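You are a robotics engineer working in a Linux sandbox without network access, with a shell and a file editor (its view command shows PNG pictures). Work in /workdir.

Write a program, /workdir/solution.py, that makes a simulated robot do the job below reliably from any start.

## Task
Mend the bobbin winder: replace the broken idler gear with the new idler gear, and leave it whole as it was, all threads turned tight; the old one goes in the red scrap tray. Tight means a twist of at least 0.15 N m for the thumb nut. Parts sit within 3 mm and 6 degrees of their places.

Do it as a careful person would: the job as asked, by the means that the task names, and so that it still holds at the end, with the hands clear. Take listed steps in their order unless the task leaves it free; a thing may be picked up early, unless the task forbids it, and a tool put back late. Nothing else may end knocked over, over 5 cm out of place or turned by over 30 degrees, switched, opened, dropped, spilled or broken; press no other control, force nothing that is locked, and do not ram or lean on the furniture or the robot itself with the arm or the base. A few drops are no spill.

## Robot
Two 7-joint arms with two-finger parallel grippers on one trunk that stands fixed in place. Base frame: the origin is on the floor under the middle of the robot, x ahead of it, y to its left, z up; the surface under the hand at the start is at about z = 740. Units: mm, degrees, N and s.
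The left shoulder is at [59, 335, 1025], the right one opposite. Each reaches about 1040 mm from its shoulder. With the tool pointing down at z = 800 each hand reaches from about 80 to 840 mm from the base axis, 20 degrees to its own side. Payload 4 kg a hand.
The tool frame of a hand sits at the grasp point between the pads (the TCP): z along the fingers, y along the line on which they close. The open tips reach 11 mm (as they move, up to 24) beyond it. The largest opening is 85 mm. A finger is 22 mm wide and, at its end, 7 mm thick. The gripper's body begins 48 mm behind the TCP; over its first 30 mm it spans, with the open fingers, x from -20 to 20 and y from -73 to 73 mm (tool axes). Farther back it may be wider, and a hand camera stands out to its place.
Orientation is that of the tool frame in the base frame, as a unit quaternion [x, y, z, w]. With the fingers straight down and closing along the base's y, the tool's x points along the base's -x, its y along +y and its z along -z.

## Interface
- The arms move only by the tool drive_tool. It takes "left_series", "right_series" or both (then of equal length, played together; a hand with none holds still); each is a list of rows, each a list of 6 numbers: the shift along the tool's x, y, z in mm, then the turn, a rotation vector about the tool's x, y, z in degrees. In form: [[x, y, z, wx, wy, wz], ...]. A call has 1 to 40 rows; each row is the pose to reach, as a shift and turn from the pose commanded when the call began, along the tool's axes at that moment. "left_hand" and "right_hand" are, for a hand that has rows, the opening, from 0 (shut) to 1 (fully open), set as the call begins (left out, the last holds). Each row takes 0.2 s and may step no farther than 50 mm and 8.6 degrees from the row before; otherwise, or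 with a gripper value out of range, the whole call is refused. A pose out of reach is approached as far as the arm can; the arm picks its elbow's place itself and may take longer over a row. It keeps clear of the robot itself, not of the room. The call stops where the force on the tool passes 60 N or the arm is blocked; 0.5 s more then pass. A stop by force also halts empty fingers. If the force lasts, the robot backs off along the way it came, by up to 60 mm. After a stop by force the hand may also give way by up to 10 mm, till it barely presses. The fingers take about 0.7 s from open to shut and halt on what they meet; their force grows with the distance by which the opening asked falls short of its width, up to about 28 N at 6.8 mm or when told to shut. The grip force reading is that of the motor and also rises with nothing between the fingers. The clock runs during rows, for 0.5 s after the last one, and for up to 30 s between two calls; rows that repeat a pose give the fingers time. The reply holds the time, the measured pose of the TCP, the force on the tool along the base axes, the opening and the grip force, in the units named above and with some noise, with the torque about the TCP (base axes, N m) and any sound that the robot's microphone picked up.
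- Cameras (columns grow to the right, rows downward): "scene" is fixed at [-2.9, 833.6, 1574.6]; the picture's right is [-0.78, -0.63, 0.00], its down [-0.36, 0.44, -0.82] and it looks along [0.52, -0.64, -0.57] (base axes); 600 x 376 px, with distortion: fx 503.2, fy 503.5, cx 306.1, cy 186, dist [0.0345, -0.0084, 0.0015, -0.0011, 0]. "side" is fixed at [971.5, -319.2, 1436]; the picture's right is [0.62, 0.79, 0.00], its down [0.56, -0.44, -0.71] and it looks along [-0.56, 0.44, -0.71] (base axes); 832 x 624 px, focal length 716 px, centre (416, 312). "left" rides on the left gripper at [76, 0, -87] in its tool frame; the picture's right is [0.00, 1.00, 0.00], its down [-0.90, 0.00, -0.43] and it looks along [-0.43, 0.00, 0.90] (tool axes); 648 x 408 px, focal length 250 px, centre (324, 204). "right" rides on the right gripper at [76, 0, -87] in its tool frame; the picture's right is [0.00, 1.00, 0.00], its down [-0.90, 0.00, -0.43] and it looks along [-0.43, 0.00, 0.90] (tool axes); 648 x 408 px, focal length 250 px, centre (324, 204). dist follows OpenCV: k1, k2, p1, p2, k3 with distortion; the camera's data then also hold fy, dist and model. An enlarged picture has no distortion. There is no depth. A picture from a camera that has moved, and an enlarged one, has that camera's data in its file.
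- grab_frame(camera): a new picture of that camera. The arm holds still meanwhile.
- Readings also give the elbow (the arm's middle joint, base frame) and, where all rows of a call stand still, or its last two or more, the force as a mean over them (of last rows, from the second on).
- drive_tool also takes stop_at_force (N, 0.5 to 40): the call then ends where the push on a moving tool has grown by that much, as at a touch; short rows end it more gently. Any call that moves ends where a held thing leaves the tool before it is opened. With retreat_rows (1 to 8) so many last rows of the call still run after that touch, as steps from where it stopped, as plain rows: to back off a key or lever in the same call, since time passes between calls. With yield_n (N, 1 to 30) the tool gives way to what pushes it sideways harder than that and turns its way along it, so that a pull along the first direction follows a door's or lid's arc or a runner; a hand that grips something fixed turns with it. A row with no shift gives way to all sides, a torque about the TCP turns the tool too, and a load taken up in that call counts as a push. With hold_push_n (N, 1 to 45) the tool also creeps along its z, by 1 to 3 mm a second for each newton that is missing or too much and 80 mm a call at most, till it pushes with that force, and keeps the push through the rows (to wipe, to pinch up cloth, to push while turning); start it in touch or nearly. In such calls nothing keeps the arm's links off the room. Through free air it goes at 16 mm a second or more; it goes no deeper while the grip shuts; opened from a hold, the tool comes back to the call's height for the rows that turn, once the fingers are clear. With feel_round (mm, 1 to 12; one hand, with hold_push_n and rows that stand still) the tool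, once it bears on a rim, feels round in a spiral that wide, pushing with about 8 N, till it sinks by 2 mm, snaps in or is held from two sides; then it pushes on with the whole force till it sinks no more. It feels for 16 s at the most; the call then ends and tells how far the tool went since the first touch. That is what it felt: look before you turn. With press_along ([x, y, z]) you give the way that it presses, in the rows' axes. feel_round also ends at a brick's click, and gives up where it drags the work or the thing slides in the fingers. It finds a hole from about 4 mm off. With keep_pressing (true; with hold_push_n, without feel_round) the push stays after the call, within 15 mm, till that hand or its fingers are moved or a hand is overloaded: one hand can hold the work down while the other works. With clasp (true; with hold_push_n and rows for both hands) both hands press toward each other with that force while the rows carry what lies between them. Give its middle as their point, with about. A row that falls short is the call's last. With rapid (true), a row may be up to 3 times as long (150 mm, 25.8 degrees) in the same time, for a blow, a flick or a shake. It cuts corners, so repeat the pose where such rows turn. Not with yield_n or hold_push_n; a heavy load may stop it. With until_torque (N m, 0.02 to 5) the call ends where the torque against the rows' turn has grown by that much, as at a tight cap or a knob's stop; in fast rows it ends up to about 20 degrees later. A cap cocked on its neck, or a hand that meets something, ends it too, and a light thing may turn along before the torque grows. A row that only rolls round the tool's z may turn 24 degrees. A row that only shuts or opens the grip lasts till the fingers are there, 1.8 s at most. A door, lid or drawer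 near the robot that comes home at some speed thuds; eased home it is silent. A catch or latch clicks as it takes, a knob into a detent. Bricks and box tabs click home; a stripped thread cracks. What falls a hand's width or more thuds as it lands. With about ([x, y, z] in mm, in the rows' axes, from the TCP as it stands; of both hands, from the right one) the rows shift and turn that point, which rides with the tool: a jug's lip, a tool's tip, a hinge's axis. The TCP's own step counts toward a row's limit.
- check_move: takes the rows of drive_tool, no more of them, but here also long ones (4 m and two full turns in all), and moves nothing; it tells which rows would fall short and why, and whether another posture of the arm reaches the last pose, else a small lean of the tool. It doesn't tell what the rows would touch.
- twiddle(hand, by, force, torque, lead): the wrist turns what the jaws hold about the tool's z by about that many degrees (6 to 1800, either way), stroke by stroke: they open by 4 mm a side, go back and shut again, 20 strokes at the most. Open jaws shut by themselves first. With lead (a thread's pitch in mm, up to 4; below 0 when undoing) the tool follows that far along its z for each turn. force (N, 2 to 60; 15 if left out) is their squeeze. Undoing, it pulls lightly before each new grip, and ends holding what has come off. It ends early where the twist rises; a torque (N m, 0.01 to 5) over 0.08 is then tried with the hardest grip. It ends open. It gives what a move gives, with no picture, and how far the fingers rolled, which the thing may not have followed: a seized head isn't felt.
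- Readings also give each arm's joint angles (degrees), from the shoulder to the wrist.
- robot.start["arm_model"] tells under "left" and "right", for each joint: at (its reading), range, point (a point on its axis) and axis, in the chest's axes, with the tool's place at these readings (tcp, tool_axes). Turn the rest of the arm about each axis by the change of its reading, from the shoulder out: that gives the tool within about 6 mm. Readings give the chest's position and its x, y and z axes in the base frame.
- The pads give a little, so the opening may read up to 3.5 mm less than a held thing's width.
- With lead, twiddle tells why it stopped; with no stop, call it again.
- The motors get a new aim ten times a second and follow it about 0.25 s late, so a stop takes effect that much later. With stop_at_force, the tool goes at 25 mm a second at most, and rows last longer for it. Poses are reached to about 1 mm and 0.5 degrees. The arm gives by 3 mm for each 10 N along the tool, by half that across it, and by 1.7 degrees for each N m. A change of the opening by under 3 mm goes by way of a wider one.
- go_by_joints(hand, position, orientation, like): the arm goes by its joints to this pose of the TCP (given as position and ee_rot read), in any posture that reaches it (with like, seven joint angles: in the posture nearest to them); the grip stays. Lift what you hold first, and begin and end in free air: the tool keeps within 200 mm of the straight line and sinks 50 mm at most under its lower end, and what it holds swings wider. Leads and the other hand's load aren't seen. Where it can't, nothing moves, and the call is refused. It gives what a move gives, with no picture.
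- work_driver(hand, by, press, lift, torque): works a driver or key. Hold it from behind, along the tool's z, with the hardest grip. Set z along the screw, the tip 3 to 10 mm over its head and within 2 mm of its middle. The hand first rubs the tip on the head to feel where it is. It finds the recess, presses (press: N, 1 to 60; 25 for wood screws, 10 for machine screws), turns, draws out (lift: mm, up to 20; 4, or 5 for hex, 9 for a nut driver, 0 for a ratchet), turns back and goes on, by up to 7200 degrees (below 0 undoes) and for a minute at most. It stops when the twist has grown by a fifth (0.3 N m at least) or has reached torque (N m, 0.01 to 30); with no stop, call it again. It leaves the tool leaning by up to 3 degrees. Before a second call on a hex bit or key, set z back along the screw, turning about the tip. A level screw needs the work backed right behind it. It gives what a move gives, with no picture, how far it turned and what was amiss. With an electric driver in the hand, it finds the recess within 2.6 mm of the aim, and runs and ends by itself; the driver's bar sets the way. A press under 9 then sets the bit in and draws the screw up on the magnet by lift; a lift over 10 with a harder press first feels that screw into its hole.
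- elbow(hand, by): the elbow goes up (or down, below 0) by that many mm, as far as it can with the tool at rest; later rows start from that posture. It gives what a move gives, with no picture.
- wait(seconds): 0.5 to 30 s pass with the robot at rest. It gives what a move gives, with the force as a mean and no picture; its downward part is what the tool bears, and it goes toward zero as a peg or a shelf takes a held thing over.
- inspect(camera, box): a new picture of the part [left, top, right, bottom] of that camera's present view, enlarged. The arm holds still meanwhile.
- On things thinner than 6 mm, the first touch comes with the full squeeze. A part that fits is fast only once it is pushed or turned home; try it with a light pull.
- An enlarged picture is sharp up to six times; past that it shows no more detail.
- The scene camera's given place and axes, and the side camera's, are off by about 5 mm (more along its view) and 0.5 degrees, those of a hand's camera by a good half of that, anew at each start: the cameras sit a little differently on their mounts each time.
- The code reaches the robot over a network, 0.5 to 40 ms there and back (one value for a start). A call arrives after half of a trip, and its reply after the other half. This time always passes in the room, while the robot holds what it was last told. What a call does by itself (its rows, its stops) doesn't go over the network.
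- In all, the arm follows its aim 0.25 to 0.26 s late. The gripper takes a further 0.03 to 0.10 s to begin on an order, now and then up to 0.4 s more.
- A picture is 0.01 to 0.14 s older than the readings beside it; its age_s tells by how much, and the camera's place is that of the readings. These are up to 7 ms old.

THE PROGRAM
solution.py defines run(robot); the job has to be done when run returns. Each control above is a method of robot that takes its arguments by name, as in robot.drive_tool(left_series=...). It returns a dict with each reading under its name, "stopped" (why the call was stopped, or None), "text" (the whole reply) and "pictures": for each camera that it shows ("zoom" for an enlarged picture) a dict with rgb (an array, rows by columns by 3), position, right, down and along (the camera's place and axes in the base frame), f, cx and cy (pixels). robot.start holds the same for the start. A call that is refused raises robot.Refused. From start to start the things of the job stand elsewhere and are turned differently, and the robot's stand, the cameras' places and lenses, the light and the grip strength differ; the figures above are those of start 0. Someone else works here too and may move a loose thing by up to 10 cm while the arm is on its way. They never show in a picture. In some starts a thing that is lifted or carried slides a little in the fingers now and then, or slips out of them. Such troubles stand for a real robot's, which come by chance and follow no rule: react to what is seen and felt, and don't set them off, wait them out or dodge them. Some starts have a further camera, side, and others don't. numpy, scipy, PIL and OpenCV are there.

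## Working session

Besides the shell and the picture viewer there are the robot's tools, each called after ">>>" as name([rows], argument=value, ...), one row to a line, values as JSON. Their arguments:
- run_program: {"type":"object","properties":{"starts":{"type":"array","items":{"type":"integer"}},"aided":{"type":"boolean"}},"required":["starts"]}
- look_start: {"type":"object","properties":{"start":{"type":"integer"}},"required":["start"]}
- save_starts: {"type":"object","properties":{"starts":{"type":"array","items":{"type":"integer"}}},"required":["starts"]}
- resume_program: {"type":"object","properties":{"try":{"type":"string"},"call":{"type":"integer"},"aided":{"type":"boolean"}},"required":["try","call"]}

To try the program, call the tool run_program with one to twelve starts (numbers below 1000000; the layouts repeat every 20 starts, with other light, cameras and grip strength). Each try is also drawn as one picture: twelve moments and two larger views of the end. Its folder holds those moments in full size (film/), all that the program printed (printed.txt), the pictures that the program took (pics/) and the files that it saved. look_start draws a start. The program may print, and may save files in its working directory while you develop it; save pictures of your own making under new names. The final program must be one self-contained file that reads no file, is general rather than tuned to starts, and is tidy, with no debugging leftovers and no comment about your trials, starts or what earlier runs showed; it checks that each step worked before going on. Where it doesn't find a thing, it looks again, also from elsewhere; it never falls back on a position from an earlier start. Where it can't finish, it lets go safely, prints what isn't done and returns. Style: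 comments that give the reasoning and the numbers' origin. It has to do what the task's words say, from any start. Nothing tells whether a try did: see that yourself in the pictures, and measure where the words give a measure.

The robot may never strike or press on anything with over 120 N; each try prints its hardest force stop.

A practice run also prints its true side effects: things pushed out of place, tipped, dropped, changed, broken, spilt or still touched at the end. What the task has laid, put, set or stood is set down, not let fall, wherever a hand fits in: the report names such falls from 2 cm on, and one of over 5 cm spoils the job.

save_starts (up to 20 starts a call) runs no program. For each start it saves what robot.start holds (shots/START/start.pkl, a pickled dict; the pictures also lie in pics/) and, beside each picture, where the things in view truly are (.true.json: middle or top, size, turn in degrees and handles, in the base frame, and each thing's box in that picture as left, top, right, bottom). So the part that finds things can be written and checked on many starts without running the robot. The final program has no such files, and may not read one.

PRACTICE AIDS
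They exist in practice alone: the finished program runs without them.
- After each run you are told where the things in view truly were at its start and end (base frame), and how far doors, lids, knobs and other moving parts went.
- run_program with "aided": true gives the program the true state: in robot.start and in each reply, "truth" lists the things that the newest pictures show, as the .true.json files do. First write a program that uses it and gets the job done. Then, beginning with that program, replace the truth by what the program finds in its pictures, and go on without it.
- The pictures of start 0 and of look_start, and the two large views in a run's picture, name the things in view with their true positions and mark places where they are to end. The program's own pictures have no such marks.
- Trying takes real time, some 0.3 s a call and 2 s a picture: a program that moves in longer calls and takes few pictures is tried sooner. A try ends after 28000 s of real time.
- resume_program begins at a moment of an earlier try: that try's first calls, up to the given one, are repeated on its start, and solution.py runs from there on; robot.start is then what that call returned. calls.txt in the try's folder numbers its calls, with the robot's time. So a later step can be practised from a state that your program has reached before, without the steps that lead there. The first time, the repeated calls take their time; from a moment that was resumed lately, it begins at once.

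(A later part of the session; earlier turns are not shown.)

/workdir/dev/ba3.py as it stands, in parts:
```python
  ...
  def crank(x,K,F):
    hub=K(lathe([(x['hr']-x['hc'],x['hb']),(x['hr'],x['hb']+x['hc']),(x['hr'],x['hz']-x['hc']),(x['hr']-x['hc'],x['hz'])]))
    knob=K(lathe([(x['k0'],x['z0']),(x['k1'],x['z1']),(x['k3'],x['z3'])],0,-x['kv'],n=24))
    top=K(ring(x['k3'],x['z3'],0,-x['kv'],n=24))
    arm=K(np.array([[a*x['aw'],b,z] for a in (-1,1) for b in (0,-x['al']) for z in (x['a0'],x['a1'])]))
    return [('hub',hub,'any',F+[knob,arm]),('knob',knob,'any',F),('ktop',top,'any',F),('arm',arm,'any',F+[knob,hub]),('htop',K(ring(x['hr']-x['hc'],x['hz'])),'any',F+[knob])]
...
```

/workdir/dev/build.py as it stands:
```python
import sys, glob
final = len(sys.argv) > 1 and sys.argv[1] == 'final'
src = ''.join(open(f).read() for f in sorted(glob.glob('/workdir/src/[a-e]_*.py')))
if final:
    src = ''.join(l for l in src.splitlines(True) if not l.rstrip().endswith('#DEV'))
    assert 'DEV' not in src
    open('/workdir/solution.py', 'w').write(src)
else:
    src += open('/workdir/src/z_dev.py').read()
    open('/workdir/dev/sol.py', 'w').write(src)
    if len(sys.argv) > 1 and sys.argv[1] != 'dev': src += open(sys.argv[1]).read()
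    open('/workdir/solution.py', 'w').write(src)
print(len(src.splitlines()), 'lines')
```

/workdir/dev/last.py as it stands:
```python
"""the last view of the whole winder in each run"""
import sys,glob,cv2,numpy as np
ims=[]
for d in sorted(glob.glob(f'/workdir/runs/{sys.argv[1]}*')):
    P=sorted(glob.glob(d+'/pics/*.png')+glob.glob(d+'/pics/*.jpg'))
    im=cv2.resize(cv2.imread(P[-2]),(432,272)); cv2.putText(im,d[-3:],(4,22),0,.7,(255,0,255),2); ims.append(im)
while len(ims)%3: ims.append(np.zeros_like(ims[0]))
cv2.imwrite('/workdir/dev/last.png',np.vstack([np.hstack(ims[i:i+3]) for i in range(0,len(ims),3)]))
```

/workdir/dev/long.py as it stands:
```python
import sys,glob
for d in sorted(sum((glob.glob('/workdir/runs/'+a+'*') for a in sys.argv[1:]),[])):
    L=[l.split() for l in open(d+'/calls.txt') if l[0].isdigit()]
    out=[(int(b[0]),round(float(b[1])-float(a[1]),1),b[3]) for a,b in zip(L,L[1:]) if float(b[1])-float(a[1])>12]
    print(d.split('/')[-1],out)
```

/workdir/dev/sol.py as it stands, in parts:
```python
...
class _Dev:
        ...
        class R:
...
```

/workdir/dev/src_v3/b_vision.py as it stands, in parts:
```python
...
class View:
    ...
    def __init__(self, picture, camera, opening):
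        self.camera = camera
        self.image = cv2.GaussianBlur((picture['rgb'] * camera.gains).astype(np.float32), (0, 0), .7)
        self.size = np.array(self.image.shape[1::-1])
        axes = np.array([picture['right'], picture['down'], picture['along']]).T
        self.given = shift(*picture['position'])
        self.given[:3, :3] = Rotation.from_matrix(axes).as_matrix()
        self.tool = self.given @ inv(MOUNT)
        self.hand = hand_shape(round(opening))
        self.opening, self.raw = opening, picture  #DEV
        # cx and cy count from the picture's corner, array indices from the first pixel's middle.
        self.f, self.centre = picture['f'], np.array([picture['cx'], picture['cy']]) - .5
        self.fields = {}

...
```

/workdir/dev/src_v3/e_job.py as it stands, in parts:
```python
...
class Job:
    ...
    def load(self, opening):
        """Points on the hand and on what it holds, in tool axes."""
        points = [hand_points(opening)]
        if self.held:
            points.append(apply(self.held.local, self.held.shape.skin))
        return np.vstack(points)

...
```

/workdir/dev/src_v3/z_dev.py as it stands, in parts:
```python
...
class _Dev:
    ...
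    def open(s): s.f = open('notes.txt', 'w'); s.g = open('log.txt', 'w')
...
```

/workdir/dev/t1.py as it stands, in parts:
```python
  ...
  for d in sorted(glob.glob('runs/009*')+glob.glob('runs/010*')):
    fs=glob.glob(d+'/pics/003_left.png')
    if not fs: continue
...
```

>>> resume_program(try="039_start7007", call=335, aided=true)

```text
start 7007: the program ran to its end; ended at 602 s after 4 calls; force stops 0; side effects: none; picture: runs/051_start7007/film.png
truly, at the start (base frame, mm): bobbin winder bed middle [551.0, 208.0, 773.0], turned -124.0 degrees; drive gear middle [571.0, 237.0, 784.0], turned -124.0 degrees; spindle gear middle [526.0, 173.0, 787.0], turned -124.0 degrees; idler gear middle [622.0, 442.0, 751.0], turned 154.0 degrees; bridge plate middle [551.0, 209.0, 790.0], turned -124.0 degrees; thumb nut middle [594.0, 272.0, 802.0], turned -124.0 degrees; thumb nut middle [508.0, 146.0, 802.0], turned -124.0 degrees; crank middle [557.0, 247.0, 820.0], turned -124.0 degrees; broken idler gear middle [543.0, 197.0, 773.0], turned -124.0 degrees; red scrap tray top [596.0, -107.0, 744.0], turned 109.0 degrees; scrap tray middle [596.0, -107.0, 748.0], turned -71.0 degrees; spares dish middle [497.0, 410.0, 748.0], turned -90.0 degrees
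truly, at the end (base frame, mm): bobbin winder bed middle [545.0, 208.0, 773.0], turned -127.0 degrees; drive gear middle [566.0, 236.0, 784.0], turned -127.0 degrees; spindle gear middle [520.0, 173.0, 787.0], turned -126.0 degrees; idler gear middle [538.0, 197.0, 773.0], turned 143.0 degrees; bridge plate middle [545.0, 208.0, 790.0], turned -127.0 degrees; thumb nut middle [591.0, 269.0, 802.0], turned 0.0 degrees; thumb nut middle [500.0, 148.0, 808.0], turned 35.0 degrees; crank middle [589.0, 371.0, 757.0], turned -124.0 degrees; bobbin winder leaflet middle [786.0, 203.0, 873.0], turned -94.0 degrees; spares dish middle [497.0, 410.0, 748.0], turned -90.0 degrees
start [505.6 144.  831.4] F [1.3 1.1 0.4] aim [505.6 144.  831.4] stopped in row 4 (left hand): the force on the tool changed by as much as was asked; the commanded pose now lies on the row's line, as far along as the tool got
felt [501.7 146.9 823.8] F [-3.1 -4.6 11.6] aim [501.7 146.9 823.8] None
touched [501.6 146.8 823.8] F [ 0.4 -0.6  1.1] aim [501.6 146.8 823.8] stopped in row 3 (left hand): the force on the tool changed by as much as was asked; the commanded pose now lies on the row's line, as far along as the tool got
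let go [501.2 146.6 868.1] F [-0.1 -0.6 -0.4] aim [501.4 147.2 868.6] None
    bobbin winder bed [545.0, 208.0, 773.0] -127.0 0
    spindle gear [520.0, 173.0, 787.0] -126.0 0
    thumb nut [591.0, 269.0, 802.0] 0.0 0
    thumb nut [500.0, 148.0, 808.0] 35.0 0
```

```bash
cd /workdir && python3 dev/build.py final && cmp solution.py dev/final_v3.py && echo same
```

```text
1822 lines
same
```

>>> run_program(starts=[248,249,250,251,252,253,254,255,256,257,258,259])

```text
start 248: the program ran to its end; ended at 700 s after 424 calls; force stops 0; side effects: none; picture: runs/052_start248/film.png
truly, at the start (base frame, mm): bobbin winder bed middle [501.0, 20.0, 773.0], turned -123.0 degrees; drive gear middle [520.0, 49.0, 784.0], turned -123.0 degrees; spindle gear middle [478.0, -17.0, 787.0], turned -123.0 degrees; idler gear middle [369.0, 205.0, 751.0], turned -162.0 degrees; bridge plate middle [502.0, 20.0, 790.0], turned -123.0 degrees; thumb nut middle [543.0, 84.0, 802.0], turned -123.0 degrees; thumb nut middle [460.0, -43.0, 802.0], turned -123.0 degrees; crank middle [506.0, 58.0, 820.0], turned -123.0 degrees; broken idler gear middle [494.0, 9.0, 773.0], turned -123.0 degrees; red scrap tray top [596.0, -177.0, 744.0], turned 74.0 degrees; spares dish middle [531.0, 321.0, 748.0], turned -72.0 degrees; bobbin winder leaflet middle [786.0, 76.0, 873.0], turned -89.0 degrees; scrap tray middle [596.0, -177.0, 748.0], turned -106.0 degrees
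truly, at the end (base frame, mm): bobbin winder bed middle [501.0, 20.0, 773.0], turned -123.0 degrees; drive gear middle [520.0, 49.0, 784.0], turned -123.0 degrees; spindle gear middle [477.0, -16.0, 787.0], turned -123.0 degrees; idler gear middle [493.0, 9.0, 773.0], turned -175.0 degrees; bridge plate middle [500.0, 21.0, 790.0], turned -123.0 degrees; thumb nut middle [543.0, 84.0, 802.0], turned 123.0 degrees; thumb nut middle [459.0, -43.0, 802.0], turned 34.0 degrees; crank middle [506.0, 58.0, 820.0], turned -122.0 degrees; broken idler gear middle [596.0, -177.0, 755.0], turned -120.0 degrees; red scrap tray top [596.0, -177.0, 744.0], turned 74.0 degrees; bobbin winder leaflet middle [786.0, 76.0, 873.0], turned -89.0 degrees; scrap tray middle [596.0, -177.0, 748.0], turned -106.0 degrees; spares dish middle [531.0, 321.0, 748.0], turned -72.0 degrees
A thumb nut holds a twist of 0.45 N m.
A thumb nut holds a twist of 0.28 N m.
The bobbin winder is mended.

start 249: the program ran to its end; ended at 798 s after 464 calls; force stops 0; side effects: none; picture: runs/052_start249/film.png
truly, at the start (base frame, mm): bobbin winder bed middle [492.0, -26.0, 773.0], turned -54.0 degrees; drive gear middle [471.0, 2.0, 784.0], turned -54.0 degrees; spindle gear middle [517.0, -61.0, 787.0], turned -54.0 degrees; idler gear middle [536.0, 161.0, 751.0], turned -62.0 degrees; bridge plate middle [491.0, -25.0, 790.0], turned -54.0 degrees; thumb nut middle [447.0, 37.0, 802.0], turned -54.0 degrees; thumb nut middle [536.0, -87.0, 802.0], turned -54.0 degrees; crank middle [458.0, -7.0, 820.0], turned -54.0 degrees; broken idler gear middle [499.0, -36.0, 773.0], turned -54.0 degrees; red scrap tray top [538.0, -233.0, 744.0], turned 93.0 degrees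; scrap tray middle [538.0, -233.0, 748.0], turned -87.0 degrees; spares dish middle [482.0, 277.0, 748.0], turned -62.0 degrees; bobbin winder leaflet middle [742.0, 27.0, 873.0], turned -80.0 degrees
truly, at the end (base frame, mm): bobbin winder bed middle [491.0, -25.0, 773.0], turned -54.0 degrees; drive gear middle [471.0, 3.0, 784.0], turned -54.0 degrees; spindle gear middle [516.0, -60.0, 787.0], turned -54.0 degrees; idler gear middle [499.0, -36.0, 773.0], turned -54.0 degrees; bridge plate middle [491.0, -23.0, 790.0], turned -54.0 degrees; thumb nut middle [446.0, 37.0, 802.0], turned 63.0 degrees; thumb nut middle [535.0, -86.0, 802.0], turned 131.0 degrees; crank middle [457.0, -6.0, 820.0], turned -55.0 degrees; broken idler gear middle [528.0, -232.0, 755.0], turned -60.0 degrees; red scrap tray top [538.0, -233.0, 744.0], turned 93.0 degrees; bobbin winder leaflet middle [742.0, 27.0, 873.0], turned -80.0 degrees; scrap tray middle [538.0, -233.0, 748.0], turned -87.0 degrees; spares dish middle [482.0, 277.0, 748.0], turned -62.0 degrees
the crank has slid in the fingers; going on from there
the bridge plate needs a new grip; going on from there
the thumb nut needs a new grip; going on from there
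A thumb nut holds a twist of 0.31 N m.
A thumb nut holds a twist of 0.26 N m.
The bobbin winder is mended.

start 250: the program ran to its end; ended at 733 s after 436 calls; force stops 0; side effects: none; picture: runs/052_start250/film.png
truly, at the start (base frame, mm): bobbin winder bed middle [459.0, 139.0, 773.0], turned -91.0 degrees; drive gear middle [460.0, 174.0, 784.0], turned -91.0 degrees; spindle gear middle [458.0, 96.0, 787.0], turned -91.0 degrees; idler gear middle [478.0, 299.0, 751.0], turned 107.0 degrees; bridge plate middle [459.0, 140.0, 790.0], turned -91.0 degrees; thumb nut middle [461.0, 216.0, 802.0], turned -91.0 degrees; thumb nut middle [458.0, 64.0, 802.0], turned -91.0 degrees; crank middle [443.0, 175.0, 820.0], turned -91.0 degrees; broken idler gear middle [459.0, 126.0, 773.0], turned -91.0 degrees; red scrap tray top [476.0, -54.0, 744.0], turned 76.0 degrees; bobbin winder leaflet middle [689.0, 166.0, 873.0], turned -84.0 degrees; scrap tray middle [476.0, -54.0, 748.0], turned -104.0 degrees; spares dish middle [417.0, 420.0, 748.0], turned -89.0 degrees
truly, at the end (base frame, mm): bobbin winder bed middle [456.0, 142.0, 773.0], turned -90.0 degrees; drive gear middle [456.0, 177.0, 784.0], turned -90.0 degrees; spindle gear middle [456.0, 99.0, 787.0], turned -90.0 degrees; idler gear middle [456.0, 128.0, 773.0], turned 103.0 degrees; bridge plate middle [456.0, 144.0, 790.0], turned -89.0 degrees; thumb nut middle [456.0, 219.0, 802.0], turned -142.0 degrees; thumb nut middle [456.0, 67.0, 802.0], turned 60.0 degrees; crank middle [439.0, 177.0, 820.0], turned -89.0 degrees; broken idler gear middle [476.0, -55.0, 755.0], turned -90.0 degrees; red scrap tray top [476.0, -54.0, 744.0], turned 76.0 degrees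; bobbin winder leaflet middle [689.0, 166.0, 873.0], turned -84.0 degrees; scrap tray middle [476.0, -54.0, 748.0], turned -104.0 degrees; spares dish middle [417.0, 420.0, 748.0], turned -89.0 degrees
A thumb nut holds a twist of 0.35 N m.
A thumb nut holds a twist of 0.33 N m.
The bobbin winder is mended.

start 251: the program ran to its end; ended at 766 s after 439 calls; force stops 0; side effects: none; picture: runs/052_start251/film.png
truly, at the start (base frame, mm): bobbin winder bed middle [659.0, 59.0, 773.0], turned -102.0 degrees; drive gear middle [666.0, 93.0, 784.0], turned -102.0 degrees; spindle gear middle [650.0, 17.0, 787.0], turned -102.0 degrees; idler gear middle [508.0, 85.0, 751.0], turned 151.0 degrees; bridge plate middle [659.0, 60.0, 790.0], turned -102.0 degrees; thumb nut middle [675.0, 135.0, 802.0], turned -102.0 degrees; thumb nut middle [643.0, -14.0, 802.0], turned -102.0 degrees; crank middle [650.0, 97.0, 820.0], turned -102.0 degrees; broken idler gear middle [656.0, 46.0, 773.0], turned -102.0 degrees; red scrap tray top [447.0, -93.0, 744.0], turned -42.0 degrees; spares dish middle [583.0, 279.0, 748.0], turned -72.0 degrees; scrap tray middle [447.0, -93.0, 748.0], turned 138.0 degrees; bobbin winder leaflet middle [852.0, 60.0, 873.0], turned -92.0 degrees
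truly, at the end (base frame, mm): bobbin winder bed middle [658.0, 60.0, 773.0], turned -102.0 degrees; drive gear middle [665.0, 95.0, 784.0], turned -102.0 degrees; spindle gear middle [649.0, 18.0, 787.0], turned -102.0 degrees; idler gear middle [655.0, 47.0, 773.0], turned 130.0 degrees; bridge plate middle [659.0, 61.0, 790.0], turned -102.0 degrees; thumb nut middle [674.0, 135.0, 802.0], turned 156.0 degrees; thumb nut middle [642.0, -13.0, 802.0], turned 37.0 degrees; crank middle [649.0, 98.0, 820.0], turned -101.0 degrees; broken idler gear middle [446.0, -92.0, 755.0], turned -83.0 degrees; red scrap tray top [447.0, -93.0, 744.0], turned -42.0 degrees; bobbin winder leaflet middle [852.0, 60.0, 873.0], turned -92.0 degrees; spares dish middle [584.0, 279.0, 748.0], turned -72.0 degrees; scrap tray middle [447.0, -93.0, 748.0], turned 138.0 degrees
the bridge plate has slid in the fingers; going on from there
A thumb nut holds a twist of 0.28 N m.
A thumb nut holds a twist of 0.33 N m.
The bobbin winder is mended.

start 252: the program ran to its end; ended at 721 s after 432 calls; force stops 0; side effects: none; picture: runs/052_start252/film.png
truly, at the start (base frame, mm): bobbin winder bed middle [364.0, 108.0, 773.0], turned -55.0 degrees; drive gear middle [344.0, 136.0, 784.0], turned -55.0 degrees; spindle gear middle [388.0, 72.0, 787.0], turned -55.0 degrees; idler gear middle [367.0, 509.0, 751.0], turned 64.0 degrees; bridge plate middle [363.0, 109.0, 790.0], turned -55.0 degrees; thumb nut middle [320.0, 171.0, 802.0], turned -55.0 degrees; thumb nut middle [407.0, 46.0, 802.0], turned -55.0 degrees; crank middle [330.0, 127.0, 820.0], turned -55.0 degrees; broken idler gear middle [371.0, 97.0, 773.0], turned -55.0 degrees; red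 scrap tray top [476.0, -74.0, 744.0], turned 89.0 degrees; scrap tray middle [476.0, -74.0, 748.0], turned -91.0 degrees; bobbin winder leaflet middle [690.0, 189.0, 873.0], turned -98.0 degrees; spares dish middle [397.0, 410.0, 748.0], turned -90.0 degrees
truly, at the end (base frame, mm): bobbin winder bed middle [361.0, 110.0, 773.0], turned -56.0 degrees; drive gear middle [342.0, 139.0, 784.0], turned -57.0 degrees; spindle gear middle [385.0, 75.0, 787.0], turned -56.0 degrees; idler gear middle [368.0, 99.0, 773.0], turned 59.0 degrees; bridge plate middle [360.0, 110.0, 790.0], turned -56.0 degrees; thumb nut middle [318.0, 174.0, 802.0], turned -172.0 degrees; thumb nut middle [403.0, 48.0, 802.0], turned 114.0 degrees; crank middle [328.0, 130.0, 820.0], turned -55.0 degrees; broken idler gear middle [476.0, -75.0, 755.0], turned -60.0 degrees; red scrap tray top [476.0, -74.0, 744.0], turned 89.0 degrees; scrap tray middle [476.0, -74.0, 748.0], turned -91.0 degrees; spares dish middle [397.0, 410.0, 748.0], turned -90.0 degrees; bobbin winder leaflet middle [690.0, 189.0, 873.0], turned -98.0 degrees
A thumb nut holds a twist of 0.32 N m.
A thumb nut holds a twist of 0.30 N m.
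The bobbin winder is mended.

start 253: the program ran to its end; ended at 701 s after 429 calls; force stops 0; side effects: none; picture: runs/052_start253/film.png
truly, at the start (base frame, mm): bobbin winder bed middle [459.0, 82.0, 773.0], turned -113.0 degrees; drive gear middle [473.0, 115.0, 784.0], turned -113.0 degrees; spindle gear middle [442.0, 43.0, 787.0], turned -113.0 degrees; idler gear middle [455.0, 252.0, 751.0], turned -20.0 degrees; bridge plate middle [459.0, 83.0, 790.0], turned -113.0 degrees; thumb nut middle [489.0, 153.0, 802.0], turned -113.0 degrees; thumb nut middle [430.0, 13.0, 802.0], turned -113.0 degrees; crank middle [457.0, 121.0, 820.0], turned -113.0 degrees; broken idler gear middle [454.0, 70.0, 773.0], turned -113.0 degrees; red scrap tray top [538.0, -103.0, 744.0], turned 82.0 degrees; scrap tray middle [538.0, -103.0, 748.0], turned -98.0 degrees; spares dish middle [446.0, 364.0, 748.0], turned -87.0 degrees; bobbin winder leaflet middle [728.0, 166.0, 873.0], turned -85.0 degrees
truly, at the end (base frame, mm): bobbin winder bed middle [458.0, 84.0, 773.0], turned -113.0 degrees; drive gear middle [472.0, 116.0, 784.0], turned -113.0 degrees; spindle gear middle [441.0, 45.0, 787.0], turned -113.0 degrees; idler gear middle [453.0, 72.0, 773.0], turned -49.0 degrees; bridge plate middle [458.0, 85.0, 790.0], turned -113.0 degrees; thumb nut middle [488.0, 155.0, 802.0], turned 158.0 degrees; thumb nut middle [428.0, 15.0, 802.0], turned 40.0 degrees; crank middle [457.0, 122.0, 820.0], turned -113.0 degrees; broken idler gear middle [537.0, -105.0, 755.0], turned -90.0 degrees; red scrap tray top [538.0, -103.0, 744.0], turned 82.0 degrees; bobbin winder leaflet middle [728.0, 166.0, 873.0], turned -85.0 degrees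; scrap tray middle [538.0, -103.0, 748.0], turned -98.0 degrees; spares dish middle [446.0, 364.0, 748.0], turned -87.0 degrees
A thumb nut holds a twist of 0.40 N m.
A thumb nut holds a twist of 0.37 N m.
The bobbin winder is mended.

start 254: the program ran to its end; ended at 711 s after 410 calls; force stops 0; side effects: none; picture: runs/052_start254/film.png
truly, at the start (base frame, mm): bobbin winder bed middle [320.0, 106.0, 773.0], turned -136.0 degrees; drive gear middle [345.0, 130.0, 784.0], turned -136.0 degrees; spindle gear middle [289.0, 76.0, 787.0], turned -136.0 degrees; idler gear middle [427.0, 285.0, 751.0], turned -57.0 degrees; bridge plate middle [321.0, 107.0, 790.0], turned -136.0 degrees; thumb nut middle [375.0, 159.0, 802.0], turned -136.0 degrees; thumb nut middle [266.0, 54.0, 802.0], turned -136.0 degrees; crank middle [333.0, 142.0, 820.0], turned -136.0 degrees; broken idler gear middle [310.0, 97.0, 773.0], turned -136.0 degrees; red scrap tray top [500.0, 121.0, 744.0], turned -9.0 degrees; spares dish middle [387.0, 418.0, 748.0], turned -96.0 degrees; bobbin winder leaflet middle [696.0, 185.0, 873.0], turned -96.0 degrees; scrap tray middle [500.0, 121.0, 748.0], turned 171.0 degrees
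truly, at the end (base frame, mm): bobbin winder bed middle [319.0, 108.0, 773.0], turned -137.0 degrees; drive gear middle [344.0, 131.0, 784.0], turned -136.0 degrees; spindle gear middle [287.0, 78.0, 787.0], turned -137.0 degrees; idler gear middle [309.0, 98.0, 773.0], turned -85.0 degrees; bridge plate middle [318.0, 109.0, 790.0], turned -137.0 degrees; thumb nut middle [375.0, 160.0, 802.0], turned 125.0 degrees; thumb nut middle [264.0, 56.0, 802.0], turned 53.0 degrees; crank middle [332.0, 144.0, 820.0], turned -137.0 degrees; broken idler gear middle [499.0, 120.0, 755.0], turned -120.0 degrees; red scrap tray top [500.0, 121.0, 744.0], turned -9.0 degrees; scrap tray middle [500.0, 121.0, 748.0], turned 171.0 degrees; spares dish middle [388.0, 418.0, 748.0], turned -96.0 degrees; bobbin winder leaflet middle [696.0, 185.0, 873.0], turned -96.0 degrees
A thumb nut holds a twist of 0.29 N m.
A thumb nut holds a twist of 0.34 N m.
The bobbin winder is mended.

start 255: the program ran to its end; ended at 717 s after 426 calls; force stops 0; side effects: none; picture: runs/052_start255/film.png
truly, at the start (base frame, mm): bobbin winder bed middle [452.0, 115.0, 773.0], turned -42.0 degrees; drive gear middle [425.0, 138.0, 784.0], turned -42.0 degrees; spindle gear middle [484.0, 86.0, 787.0], turned -42.0 degrees; idler gear middle [266.0, 246.0, 751.0], turned 154.0 degrees; bridge plate middle [451.0, 115.0, 790.0], turned -42.0 degrees; thumb nut middle [394.0, 166.0, 802.0], turned -42.0 degrees; thumb nut middle [508.0, 65.0, 802.0], turned -42.0 degrees; crank middle [414.0, 126.0, 820.0], turned -42.0 degrees; broken idler gear middle [461.0, 106.0, 773.0], turned -42.0 degrees; red scrap tray top [475.0, -77.0, 744.0], turned 88.0 degrees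; scrap tray middle [475.0, -77.0, 748.0], turned -92.0 degrees; spares dish middle [428.0, 428.0, 748.0], turned -90.0 degrees; bobbin winder leaflet middle [706.0, 162.0, 873.0], turned -83.0 degrees
truly, at the end (base frame, mm): bobbin winder bed middle [449.0, 117.0, 773.0], turned -42.0 degrees; drive gear middle [423.0, 141.0, 784.0], turned -43.0 degrees; spindle gear middle [481.0, 89.0, 787.0], turned -42.0 degrees; idler gear middle [459.0, 108.0, 773.0], turned 177.0 degrees; bridge plate middle [449.0, 118.0, 790.0], turned -42.0 degrees; thumb nut middle [392.0, 169.0, 802.0], turned 173.0 degrees; thumb nut middle [505.0, 67.0, 802.0], turned 108.0 degrees; crank middle [412.0, 129.0, 820.0], turned -43.0 degrees; broken idler gear middle [476.0, -78.0, 755.0], turned -60.0 degrees; red scrap tray top [475.0, -77.0, 744.0], turned 88.0 degrees; bobbin winder leaflet middle [706.0, 162.0, 873.0], turned -83.0 degrees; scrap tray middle [475.0, -77.0, 748.0], turned -92.0 degrees; spares dish middle [428.0, 428.0, 748.0], turned -90.0 degrees
A thumb nut holds a twist of 0.43 N m.
A thumb nut holds a twist of 0.37 N m.
The bobbin winder is mended.

start 256: the program ran to its end; ended at 726 s after 423 calls; force stops 0; side effects: none; picture: runs/052_start256/film.png
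truly, at the start (base frame, mm): bobbin winder bed middle [484.0, 196.0, 773.0], turned -98.0 degrees; drive gear middle [489.0, 231.0, 784.0], turned -98.0 degrees; spindle gear middle [478.0, 154.0, 787.0], turned -98.0 degrees; idler gear middle [478.0, 356.0, 751.0], turned -78.0 degrees; bridge plate middle [484.0, 197.0, 790.0], turned -98.0 degrees; thumb nut middle [494.0, 273.0, 802.0], turned -98.0 degrees; thumb nut middle [474.0, 122.0, 802.0], turned -98.0 degrees; crank middle [472.0, 233.0, 820.0], turned -98.0 degrees; broken idler gear middle [482.0, 183.0, 773.0], turned -98.0 degrees; red scrap tray top [573.0, -12.0, 744.0], turned 69.0 degrees; spares dish middle [532.0, 427.0, 748.0], turned -79.0 degrees; scrap tray middle [573.0, -12.0, 748.0], turned -111.0 degrees; bobbin winder leaflet middle [793.0, 189.0, 873.0], turned -79.0 degrees
truly, at the end (base frame, mm): bobbin winder bed middle [484.0, 199.0, 773.0], turned -99.0 degrees; drive gear middle [489.0, 234.0, 784.0], turned -98.0 degrees; spindle gear middle [478.0, 157.0, 787.0], turned -99.0 degrees; idler gear middle [482.0, 187.0, 773.0], turned -29.0 degrees; bridge plate middle [484.0, 200.0, 790.0], turned -99.0 degrees; thumb nut middle [496.0, 275.0, 802.0], turned 131.0 degrees; thumb nut middle [473.0, 125.0, 802.0], turned 106.0 degrees; crank middle [472.0, 236.0, 820.0], turned -98.0 degrees; broken idler gear middle [570.0, -11.0, 755.0], turned -89.0 degrees; red scrap tray top [573.0, -12.0, 744.0], turned 69.0 degrees; spares dish middle [532.0, 427.0, 748.0], turned -79.0 degrees; bobbin winder leaflet middle [793.0, 189.0, 873.0], turned -79.0 degrees; scrap tray middle [573.0, -12.0, 748.0], turned -111.0 degrees
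A thumb nut holds a twist of 0.31 N m.
A thumb nut holds a twist of 0.33 N m.
The bobbin winder is mended.

start 257: the program ran to its end; ended at 697 s after 430 calls; force stops 0; side effects: none; picture: runs/052_start257/film.png
truly, at the start (base frame, mm): bobbin winder bed middle [495.0, 138.0, 773.0], turned -74.0 degrees; drive gear middle [485.0, 171.0, 784.0], turned -74.0 degrees; spindle gear middle [507.0, 97.0, 787.0], turned -74.0 degrees; idler gear middle [302.0, 144.0, 751.0], turned 74.0 degrees; bridge plate middle [495.0, 139.0, 790.0], turned -74.0 degrees; thumb nut middle [473.0, 212.0, 802.0], turned -74.0 degrees; thumb nut middle [516.0, 66.0, 802.0], turned -74.0 degrees; crank middle [469.0, 167.0, 820.0], turned -74.0 degrees; broken idler gear middle [498.0, 125.0, 773.0], turned -74.0 degrees; red scrap tray top [542.0, -137.0, 744.0], turned 81.0 degrees; scrap tray middle [542.0, -137.0, 748.0], turned -99.0 degrees; bobbin winder leaflet middle [725.0, 127.0, 873.0], turned -89.0 degrees; spares dish middle [459.0, 365.0, 748.0], turned -85.0 degrees
truly, at the end (base frame, mm): bobbin winder bed middle [494.0, 140.0, 773.0], turned -74.0 degrees; drive gear middle [485.0, 173.0, 784.0], turned -74.0 degrees; spindle gear middle [506.0, 98.0, 787.0], turned -74.0 degrees; idler gear middle [498.0, 127.0, 773.0], turned 54.0 degrees; bridge plate middle [495.0, 141.0, 790.0], turned -74.0 degrees; thumb nut middle [473.0, 214.0, 802.0], turned -179.0 degrees; thumb nut middle [515.0, 68.0, 802.0], turned 127.0 degrees; crank middle [469.0, 168.0, 820.0], turned -74.0 degrees; broken idler gear middle [543.0, -138.0, 755.0], turned -59.0 degrees; red scrap tray top [542.0, -137.0, 744.0], turned 81.0 degrees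; bobbin winder leaflet middle [725.0, 127.0, 873.0], turned -89.0 degrees; spares dish middle [459.0, 365.0, 748.0], turned -85.0 degrees; scrap tray middle [542.0, -137.0, 748.0], turned -99.0 degrees
A thumb nut holds a twist of 0.30 N m.
A thumb nut holds a twist of 0.30 N m.
The bobbin winder is mended.

start 258: the program ran to its end; ended at 755 s after 435 calls; force stops 0; side effects: none; picture: runs/052_start258/film.png
truly, at the start (base frame, mm): bobbin winder bed middle [467.0, -63.0, 773.0], turned -89.0 degrees; drive gear middle [466.0, -28.0, 784.0], turned -89.0 degrees; spindle gear middle [468.0, -106.0, 787.0], turned -89.0 degrees; idler gear middle [432.0, 98.0, 751.0], turned 0.0 degrees; bridge plate middle [467.0, -62.0, 790.0], turned -89.0 degrees; thumb nut middle [466.0, 14.0, 802.0], turned -89.0 degrees; thumb nut middle [468.0, -138.0, 802.0], turned -89.0 degrees; crank middle [450.0, -29.0, 820.0], turned -89.0 degrees; broken idler gear middle [467.0, -76.0, 773.0], turned -89.0 degrees; red scrap tray top [582.0, -188.0, 744.0], turned 92.0 degrees; bobbin winder leaflet middle [777.0, 69.0, 873.0], turned -84.0 degrees; spares dish middle [497.0, 310.0, 748.0], turned -90.0 degrees; scrap tray middle [582.0, -188.0, 748.0], turned -88.0 degrees
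truly, at the end (base frame, mm): bobbin winder bed middle [466.0, -63.0, 773.0], turned -89.0 degrees; drive gear middle [465.0, -28.0, 784.0], turned -89.0 degrees; spindle gear middle [466.0, -106.0, 787.0], turned -89.0 degrees; idler gear middle [466.0, -76.0, 773.0], turned -166.0 degrees; bridge plate middle [465.0, -63.0, 790.0], turned -89.0 degrees; thumb nut middle [464.0, 14.0, 802.0], turned 99.0 degrees; thumb nut middle [467.0, -138.0, 802.0], turned 46.0 degrees; crank middle [448.0, -29.0, 820.0], turned -88.0 degrees; broken idler gear middle [581.0, -188.0, 755.0], turned -89.0 degrees; red scrap tray top [582.0, -188.0, 744.0], turned 92.0 degrees; scrap tray middle [582.0, -188.0, 748.0], turned -88.0 degrees; bobbin winder leaflet middle [777.0, 69.0, 873.0], turned -84.0 degrees; spares dish middle [497.0, 310.0, 748.0], turned -90.0 degrees
the crank has slid in the fingers; going on from there
the fingers missed the new gear; going on from there
A thumb nut holds a twist of 0.39 N m.
A thumb nut holds a twist of 0.31 N m.
The bobbin winder is mended.

start 259: the program ran to its end; ended at 701 s after 427 calls; force stops 0; side effects: none; picture: runs/052_start259/film.png
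truly, at the start (base frame, mm): bobbin winder bed middle [535.0, 119.0, 773.0], turned -128.0 degrees; drive gear middle [556.0, 147.0, 784.0], turned -128.0 degrees; spindle gear middle [509.0, 85.0, 787.0], turned -128.0 degrees; idler gear middle [372.0, 272.0, 751.0], turned 10.0 degrees; bridge plate middle [536.0, 120.0, 790.0], turned -128.0 degrees; thumb nut middle [582.0, 180.0, 802.0], turned -128.0 degrees; thumb nut middle [489.0, 60.0, 802.0], turned -128.0 degrees; crank middle [543.0, 157.0, 820.0], turned -128.0 degrees; broken idler gear middle [527.0, 109.0, 773.0], turned -128.0 degrees; red scrap tray top [532.0, -81.0, 744.0], turned -56.0 degrees; scrap tray middle [532.0, -81.0, 748.0], turned 124.0 degrees; spares dish middle [504.0, 306.0, 748.0], turned -91.0 degrees; bobbin winder leaflet middle [800.0, 60.0, 873.0], turned -95.0 degrees
truly, at the end (base frame, mm): bobbin winder bed middle [533.0, 121.0, 773.0], turned -128.0 degrees; drive gear middle [555.0, 149.0, 784.0], turned -127.0 degrees; spindle gear middle [507.0, 87.0, 787.0], turned -128.0 degrees; idler gear middle [525.0, 110.0, 773.0], turned 1.0 degrees; bridge plate middle [534.0, 121.0, 790.0], turned -128.0 degrees; thumb nut middle [580.0, 182.0, 802.0], turned 90.0 degrees; thumb nut middle [487.0, 62.0, 802.0], turned -32.0 degrees; crank middle [542.0, 159.0, 820.0], turned -128.0 degrees; broken idler gear middle [532.0, -82.0, 755.0], turned -120.0 degrees; red scrap tray top [532.0, -81.0, 744.0], turned -56.0 degrees; spares dish middle [504.0, 306.0, 748.0], turned -91.0 degrees; bobbin winder leaflet middle [800.0, 60.0, 873.0], turned -95.0 degrees; scrap tray middle [532.0, -81.0, 748.0], turned 124.0 degrees
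A thumb nut holds a twist of 0.30 N m.
A thumb nut holds a twist of 0.37 N m.
The bobbin winder is mended.
```

```bash
cd /workdir && cmp solution.py dev/final_v3.py && echo "solution.py is the tried build" && python3 dev/long.py 052 && cat > dev/ends4.py <<'E'
"""End states as reported by the runs (typed in from the replies): offsets of the parts from their seats on the bed."""
import numpy as np
# start: bed(x,y,yaw) idler(x,y,z) plate(x,y,z,yaw) nut1(x,y,z) nut2(x,y,z) crank(x,y,z,yaw) old(x,y,z) tray(x,y) spindle yaw, drive yaw, bed at start (x,y)
E={248:[501,20,-123,493,9,773,500,21,790,-123,543,84,802,459,-43,802,506,58,820,-122,596,-177,755,596,-177,-123,-123,501,20],
249:[491,-25,-54,499,-36,773,491,-23,790,-54,446,37,802,535,-86,802,457,-6,820,-55,528,-232,755,538,-233,-54,-54,492,-26],
250:[456,142,-90,456,128,773,456,144,790,-89,456,219,802,456,67,802,439,177,820,-89,476,-55,755,476,-54,-90,-90,459,139],
251:[658,60,-102,655,47,773,659,61,790,-102,674,135,802,642,-13,802,649,98,820,-101,446,-92,755,447,-93,-102,-102,659,59],
252:[361,110,-56,368,99,773,360,110,790,-56,318,174,802,403,48,802,328,130,820,-55,476,-75,755,476,-74,-56,-57,364,108],
253:[458,84,-113,453,72,773,458,85,790,-113,488,155,802,428,15,802,457,122,820,-113,537,-105,755,538,-103,-113,-113,459,82],
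254:[319,108,-137,309,98,773,318,109,790,-137,375,160,802,264,56,802,332,144,820,-137,499,120,755,500,121,-137,-136,320,106],
255:[449,117,-42,459,108,773,449,118,790,-42,392,169,802,505,67,802,412,129,820,-43,476,-78,755,475,-77,-42,-43,452,115],
256:[484,199,-99,482,187,773,484,200,790,-99,496,275,802,473,125,802,472,236,820,-98,570,-11,755,573,-12,-99,-98,484,196],
257:[494,140,-74,498,127,773,495,141,790,-74,473,214,802,515,68,802,469,168,820,-74,543,-138,755,542,-137,-74,-74,495,138],
258:[466,-63,-89,466,-76,773,465,-63,790,-89,464,14,802,467,-138,802,448,-29,820,-88,581,-188,755,582,-188,-89,-89,467,-63],
259:[533,121,-128,525,110,773,534,121,790,-128,580,182,802,487,62,802,542,159,820,-128,532,-82,755,532,-81,-128,-127,535,119]}
for s,e in E.items():
    a=np.radians(e[2]); R=np.array([[np.cos(a),-np.sin(a)],[np.sin(a),np.cos(a)]])
    off=lambda i,uv,z: np.linalg.norm(np.r_[np.array(e[i:i+2])-e[:2]-R@uv, e[i+2]-z])
    print(s,'mm off: gear %.1f plate %.1f nuts %.1f %.1f crank %.1f'%(off(3,(13,0),773),off(6,(-1,0),790),off(10,(-77,0),802),off(13,(75,0),802),off(16,(-35,-16.6),820)),
      '| deg: plate %d crank %d spindle %d drive %d'%(e[9]-e[2],e[19]-e[2],e[25]-e[2],e[26]-e[2]),'| old from tray middle %.0f'%np.hypot(e[20]-e[23],e[21]-e[24]),'| winder crept %.1f'%np.hypot(e[0]-e[27],e[1]-e[28]))
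E
python3 dev/ends4.py; python3 dev/last.py 052
echo; cat runs/049*/printed.txt runs/050*/printed.txt runs/052*/printed.txt | grep -v twist | sort | uniq -c
cat runs/049*/printed.txt runs/050*/printed.txt runs/052*/printed.txt | grep -o "of 0\.[0-9]*" | sort | sed -n '1p;$p'
echo; grep -lE "slid|new grip" runs/049*/printed.txt runs/050*/printed.txt runs/052*/printed.txt | wc -l
echo; grep -nE "DEV|truth|open\(|import " solution.py; grep -niE "#.*(trial|earlier run|start [0-9]|tries showed)" solution.py
```

```text
solution.py is the tried build
052_start248 []
052_start249 []
052_start250 [(240, 17.7, 'drive_tool')]
052_start251 []
052_start252 []
052_start253 []
052_start254 [(2, 15.2, 'go_by_joints')]
052_start255 [(2, 15.5, 'go_by_joints')]
052_start256 [(2, 15.5, 'go_by_joints')]
052_start257 []
052_start258 [(231, 15.5, 'drive_tool')]
052_start259 []
248 mm off: gear 0.9 plate 1.6 nuts 0.6 1.2 crank 0.4 | deg: plate 0 crank 1 spindle 0 drive 0 | old from tray middle 0 | winder crept 0.0
249 mm off: gear 0.6 plate 1.3 nuts 0.4 0.3 crank 0.4 | deg: plate 0 crank -1 spindle 0 drive 0 | old from tray middle 10 | winder crept 1.4
250 mm off: gear 1.0 plate 1.0 nuts 0.0 0.0 crank 0.4 | deg: plate 1 crank 1 spindle 0 drive 0 | old from tray middle 1 | winder crept 4.2
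251 mm off: gear 0.4 plate 0.8 nuts 0.3 0.5 crank 0.3 | deg: plate 0 crank 1 spindle 0 drive 0 | old from tray middle 1 | winder crept 1.4
252 mm off: gear 0.3 plate 0.9 nuts 0.2 0.2 crank 0.4 | deg: plate 0 crank 1 spindle 0 drive -1 | old from tray middle 1 | winder crept 3.6
253 mm off: gear 0.1 plate 0.4 nuts 0.1 0.7 crank 0.9 | deg: plate 0 crank 0 spindle 0 drive 0 | old from tray middle 2 | winder crept 2.2
254 mm off: gear 1.2 plate 1.8 nuts 0.6 0.9 crank 1.3 | deg: plate 0 crank 0 spindle 0 drive 1 | old from tray middle 1 | winder crept 2.2
255 mm off: gear 0.5 plate 0.8 nuts 0.5 0.3 crank 0.9 | deg: plate 0 crank -1 spindle 0 drive -1 | old from tray middle 1 | winder crept 3.6
256 mm off: gear 0.8 plate 0.2 nuts 0.1 0.7 crank 1.1 | deg: plate 0 crank 1 spindle 0 drive 1 | old from tray middle 3 | winder crept 3.0
257 mm off: gear 0.7 plate 1.3 nuts 0.2 0.3 crank 1.2 | deg: plate 0 crank 0 spindle 0 drive 0 | old from tray middle 1 | winder crept 2.2
258 mm off: gear 0.2 plate 1.4 nuts 0.7 0.3 crank 1.1 | deg: plate 0 crank 1 spindle 0 drive 0 | old from tray middle 1 | winder crept 1.0
259 mm off: gear 0.8 plate 0.9 nuts 0.5 0.2 crank 0.6 | deg: plate 0 crank 0 spindle 0 drive 1 | old from tray middle 1 | winder crept 2.8

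     25 The bobbin winder is mended.
      2 the bridge plate has slid in the fingers; going on from there
      2 the bridge plate needs a new grip; going on from there
      3 the crank has slid in the fingers; going on from there
      2 the crank needs a new grip; going on from there
      1 the fingers missed the new gear; going on from there
      1 the fingers missed the thumb nut; going on from there
      1 the thumb nut has slid in the fingers; going on from there
      1 the thumb nut needs a new grip; going on from there
of 0.26
of 0.45

8

11:import math
12:from contextlib import suppress
13:from functools import cached_property, lru_cache
15:import cv2
16:import numpy as np
17:from numpy.linalg import inv, norm
18:from scipy.ndimage import gaussian_filter, maximum_filter, maximum_filter1d
19:from scipy.spatial import ConvexHull
20:from scipy.spatial.transform import Rotation
1163:# A nut rides on its thread's start 6 mm over its seat: six turns of 1 mm pitch, or 24 strokes.
```

View /workdir/dev/last.png

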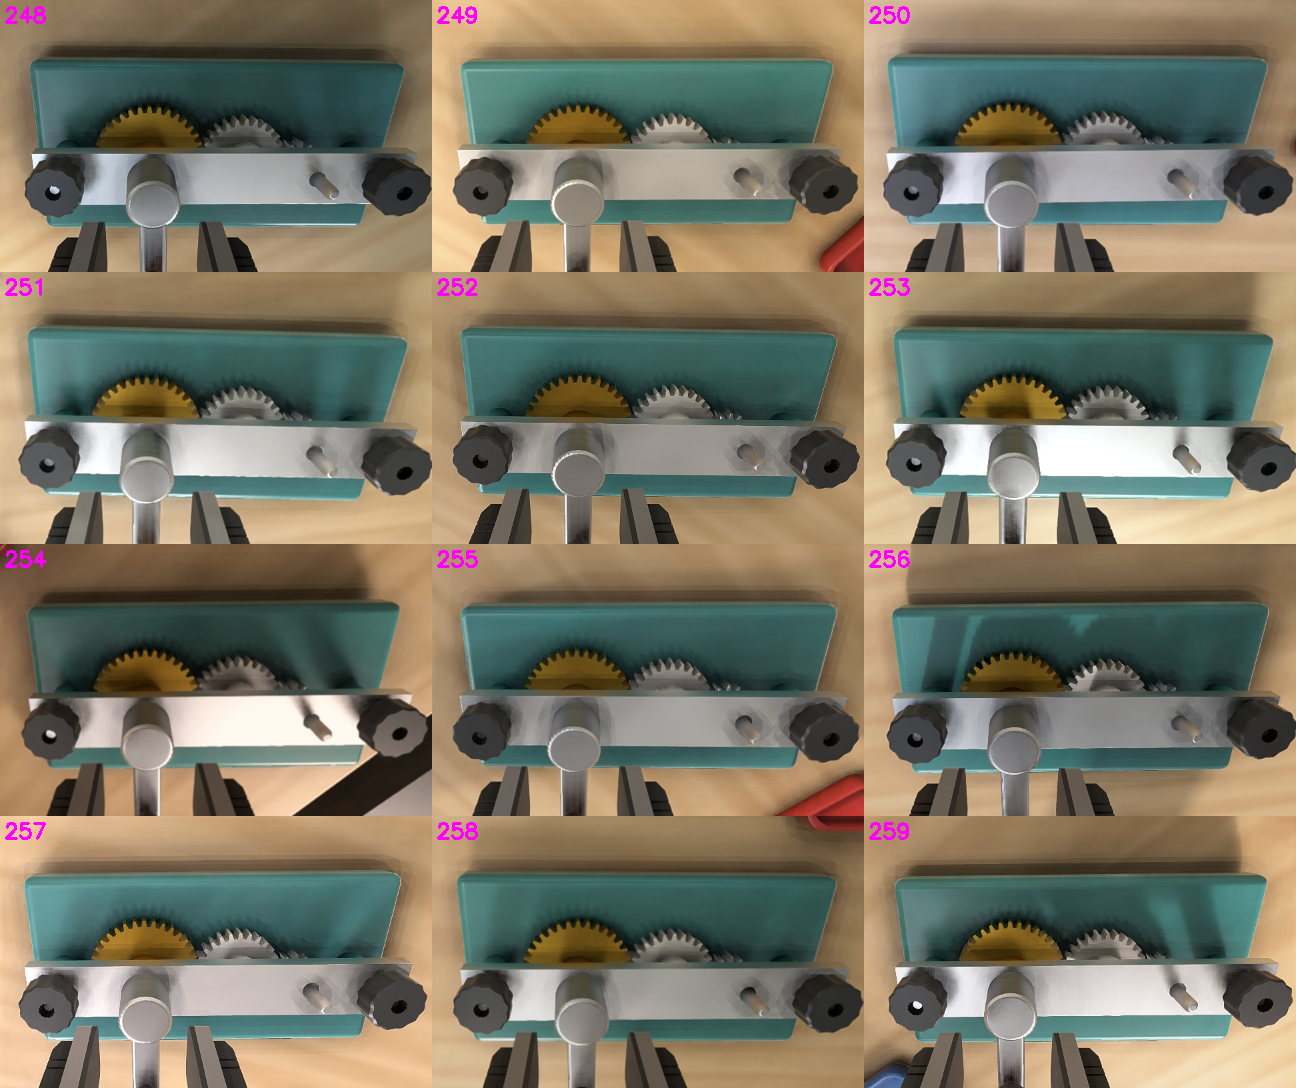

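View /workdir/runs/052_start258/film.png

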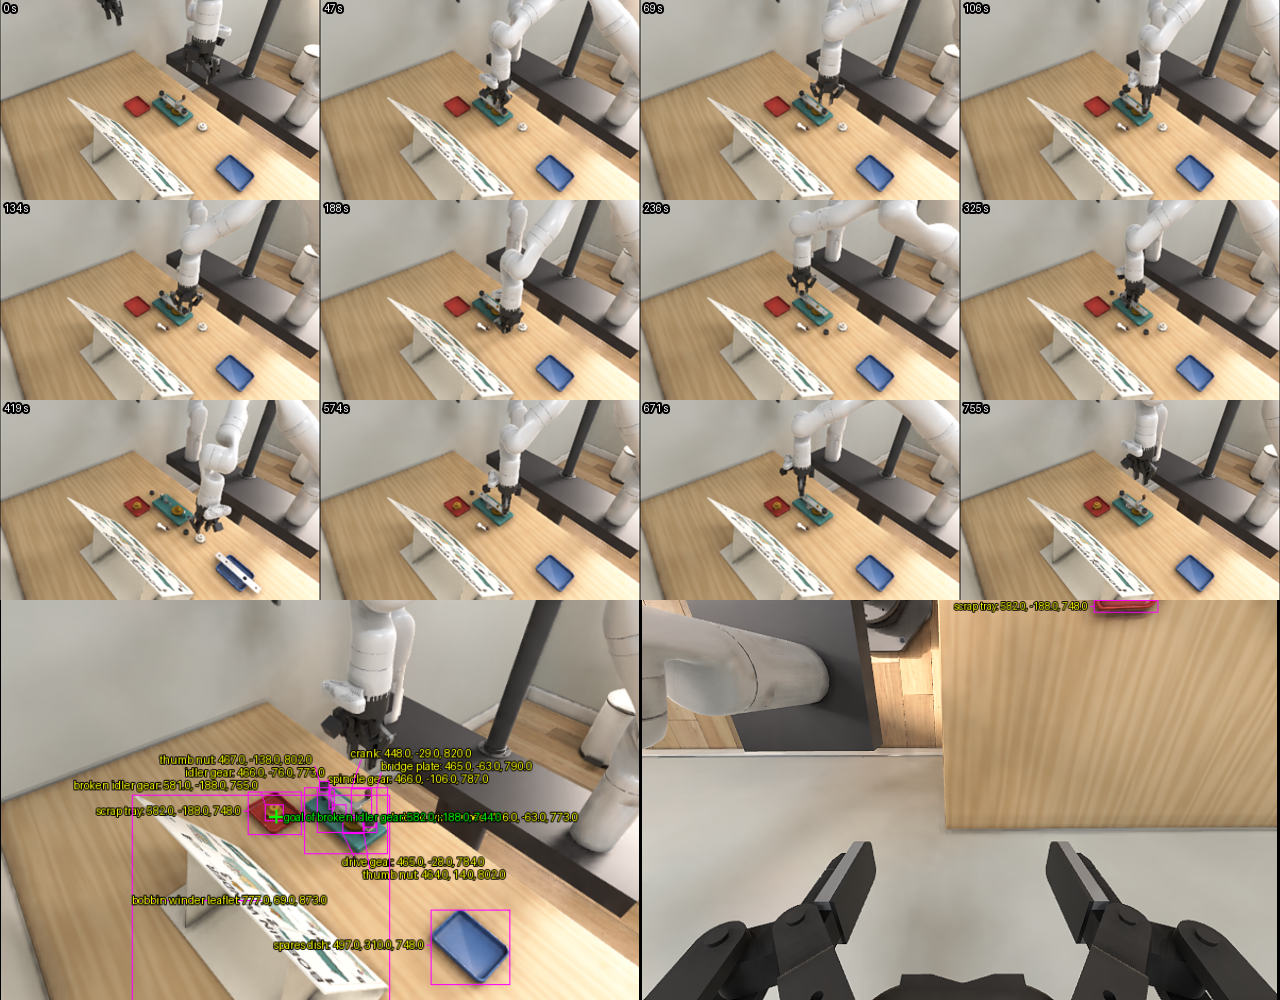

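```bash
cd /workdir && awk '$1>=205 && $1<=234' runs/052_start258/calls.txt | tr '\n' ';'; echo; awk '$1>=236 && $1<=246' runs/052_start250/calls.txt | tr '\n' ';'; echo; python3 - <<'E'
import cv2,numpy as np,json,glob
P=sorted(glob.glob('runs/052_start258/pics/*.png'))
L=[i for i,p in enumerate(P) if p.endswith('_left.png') and int(p.split('/')[-1][:3])>100]
print([P[i] for i in L])
i=L[0]; ims=[]
for p in P[i-2:i+4]:
    im=cv2.imread(p); h,w=im.shape[:2]; s=min(420/w,300/h); im=cv2.resize(im,None,fx=s,fy=s)
    c=np.zeros((300,420,3),np.uint8); c[:im.shape[0],:im.shape[1]]=im
    n=p.split('/')[-1][:-4]; cv2.putText(c,n,(4,22),0,.7,(255,0,255),2); ims.append(c)
    print(n, json.load(open(p[:-4]+'.json')).get('position'))
cv2.imwrite('dev/m258.png',np.vstack([np.hstack(ims[:3]),np.hstack(ims[3:])]))
E
```

```text
205 368.1 s drive_tool;206 368.2 s inspect;207 370.8 s drive_tool;208 372.1 s drive_tool;209 374.4 s drive_tool;210 376.8 s drive_tool;211 381.4 s go_by_joints;212 383.8 s drive_tool;213 383.8 s inspect;214 383.9 s grab_frame;215 386.3 s drive_tool;216 387.2 s drive_tool;217 387.2 s grab_frame;218 387.3 s inspect;219 389.6 s drive_tool;220 389.6 s grab_frame;221 391.9 s drive_tool;222 391.9 s grab_frame;223 394.5 s drive_tool;224 394.5 s grab_frame;225 398.4 s drive_tool;226 398.4 s inspect;227 400.6 s drive_tool;228 400.6 s inspect;229 403.1 s drive_tool;230 403.2 s inspect;231 418.7 s drive_tool;232 418.7 s inspect;233 421.1 s drive_tool;234 422.4 s drive_tool;
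236 395.4 s drive_tool;237 396.1 s drive_tool;238 399.0 s drive_tool;239 400.5 s drive_tool;240 418.2 s drive_tool;241 419.0 s drive_tool;242 421.2 s drive_tool;243 421.2 s inspect;244 421.3 s inspect;245 424.0 s drive_tool;246 424.0 s inspect;
['runs/052_start258/pics/253_left.png', 'runs/052_start258/pics/256_left.png', 'runs/052_start258/pics/259_left.png', 'runs/052_start258/pics/261_left.png', 'runs/052_start258/pics/263_left.png']
244_zoom [432.0, 23.3, 907.8]
252_zoom [355.4, 98.0, 906.7]
253_left [355.4, 98.1, 906.7]
256_left [323.7, 129.4, 1197.1]
257_zoom [323.7, 129.5, 1197.1]
259_left [371.4, 71.0, 988.2]
```

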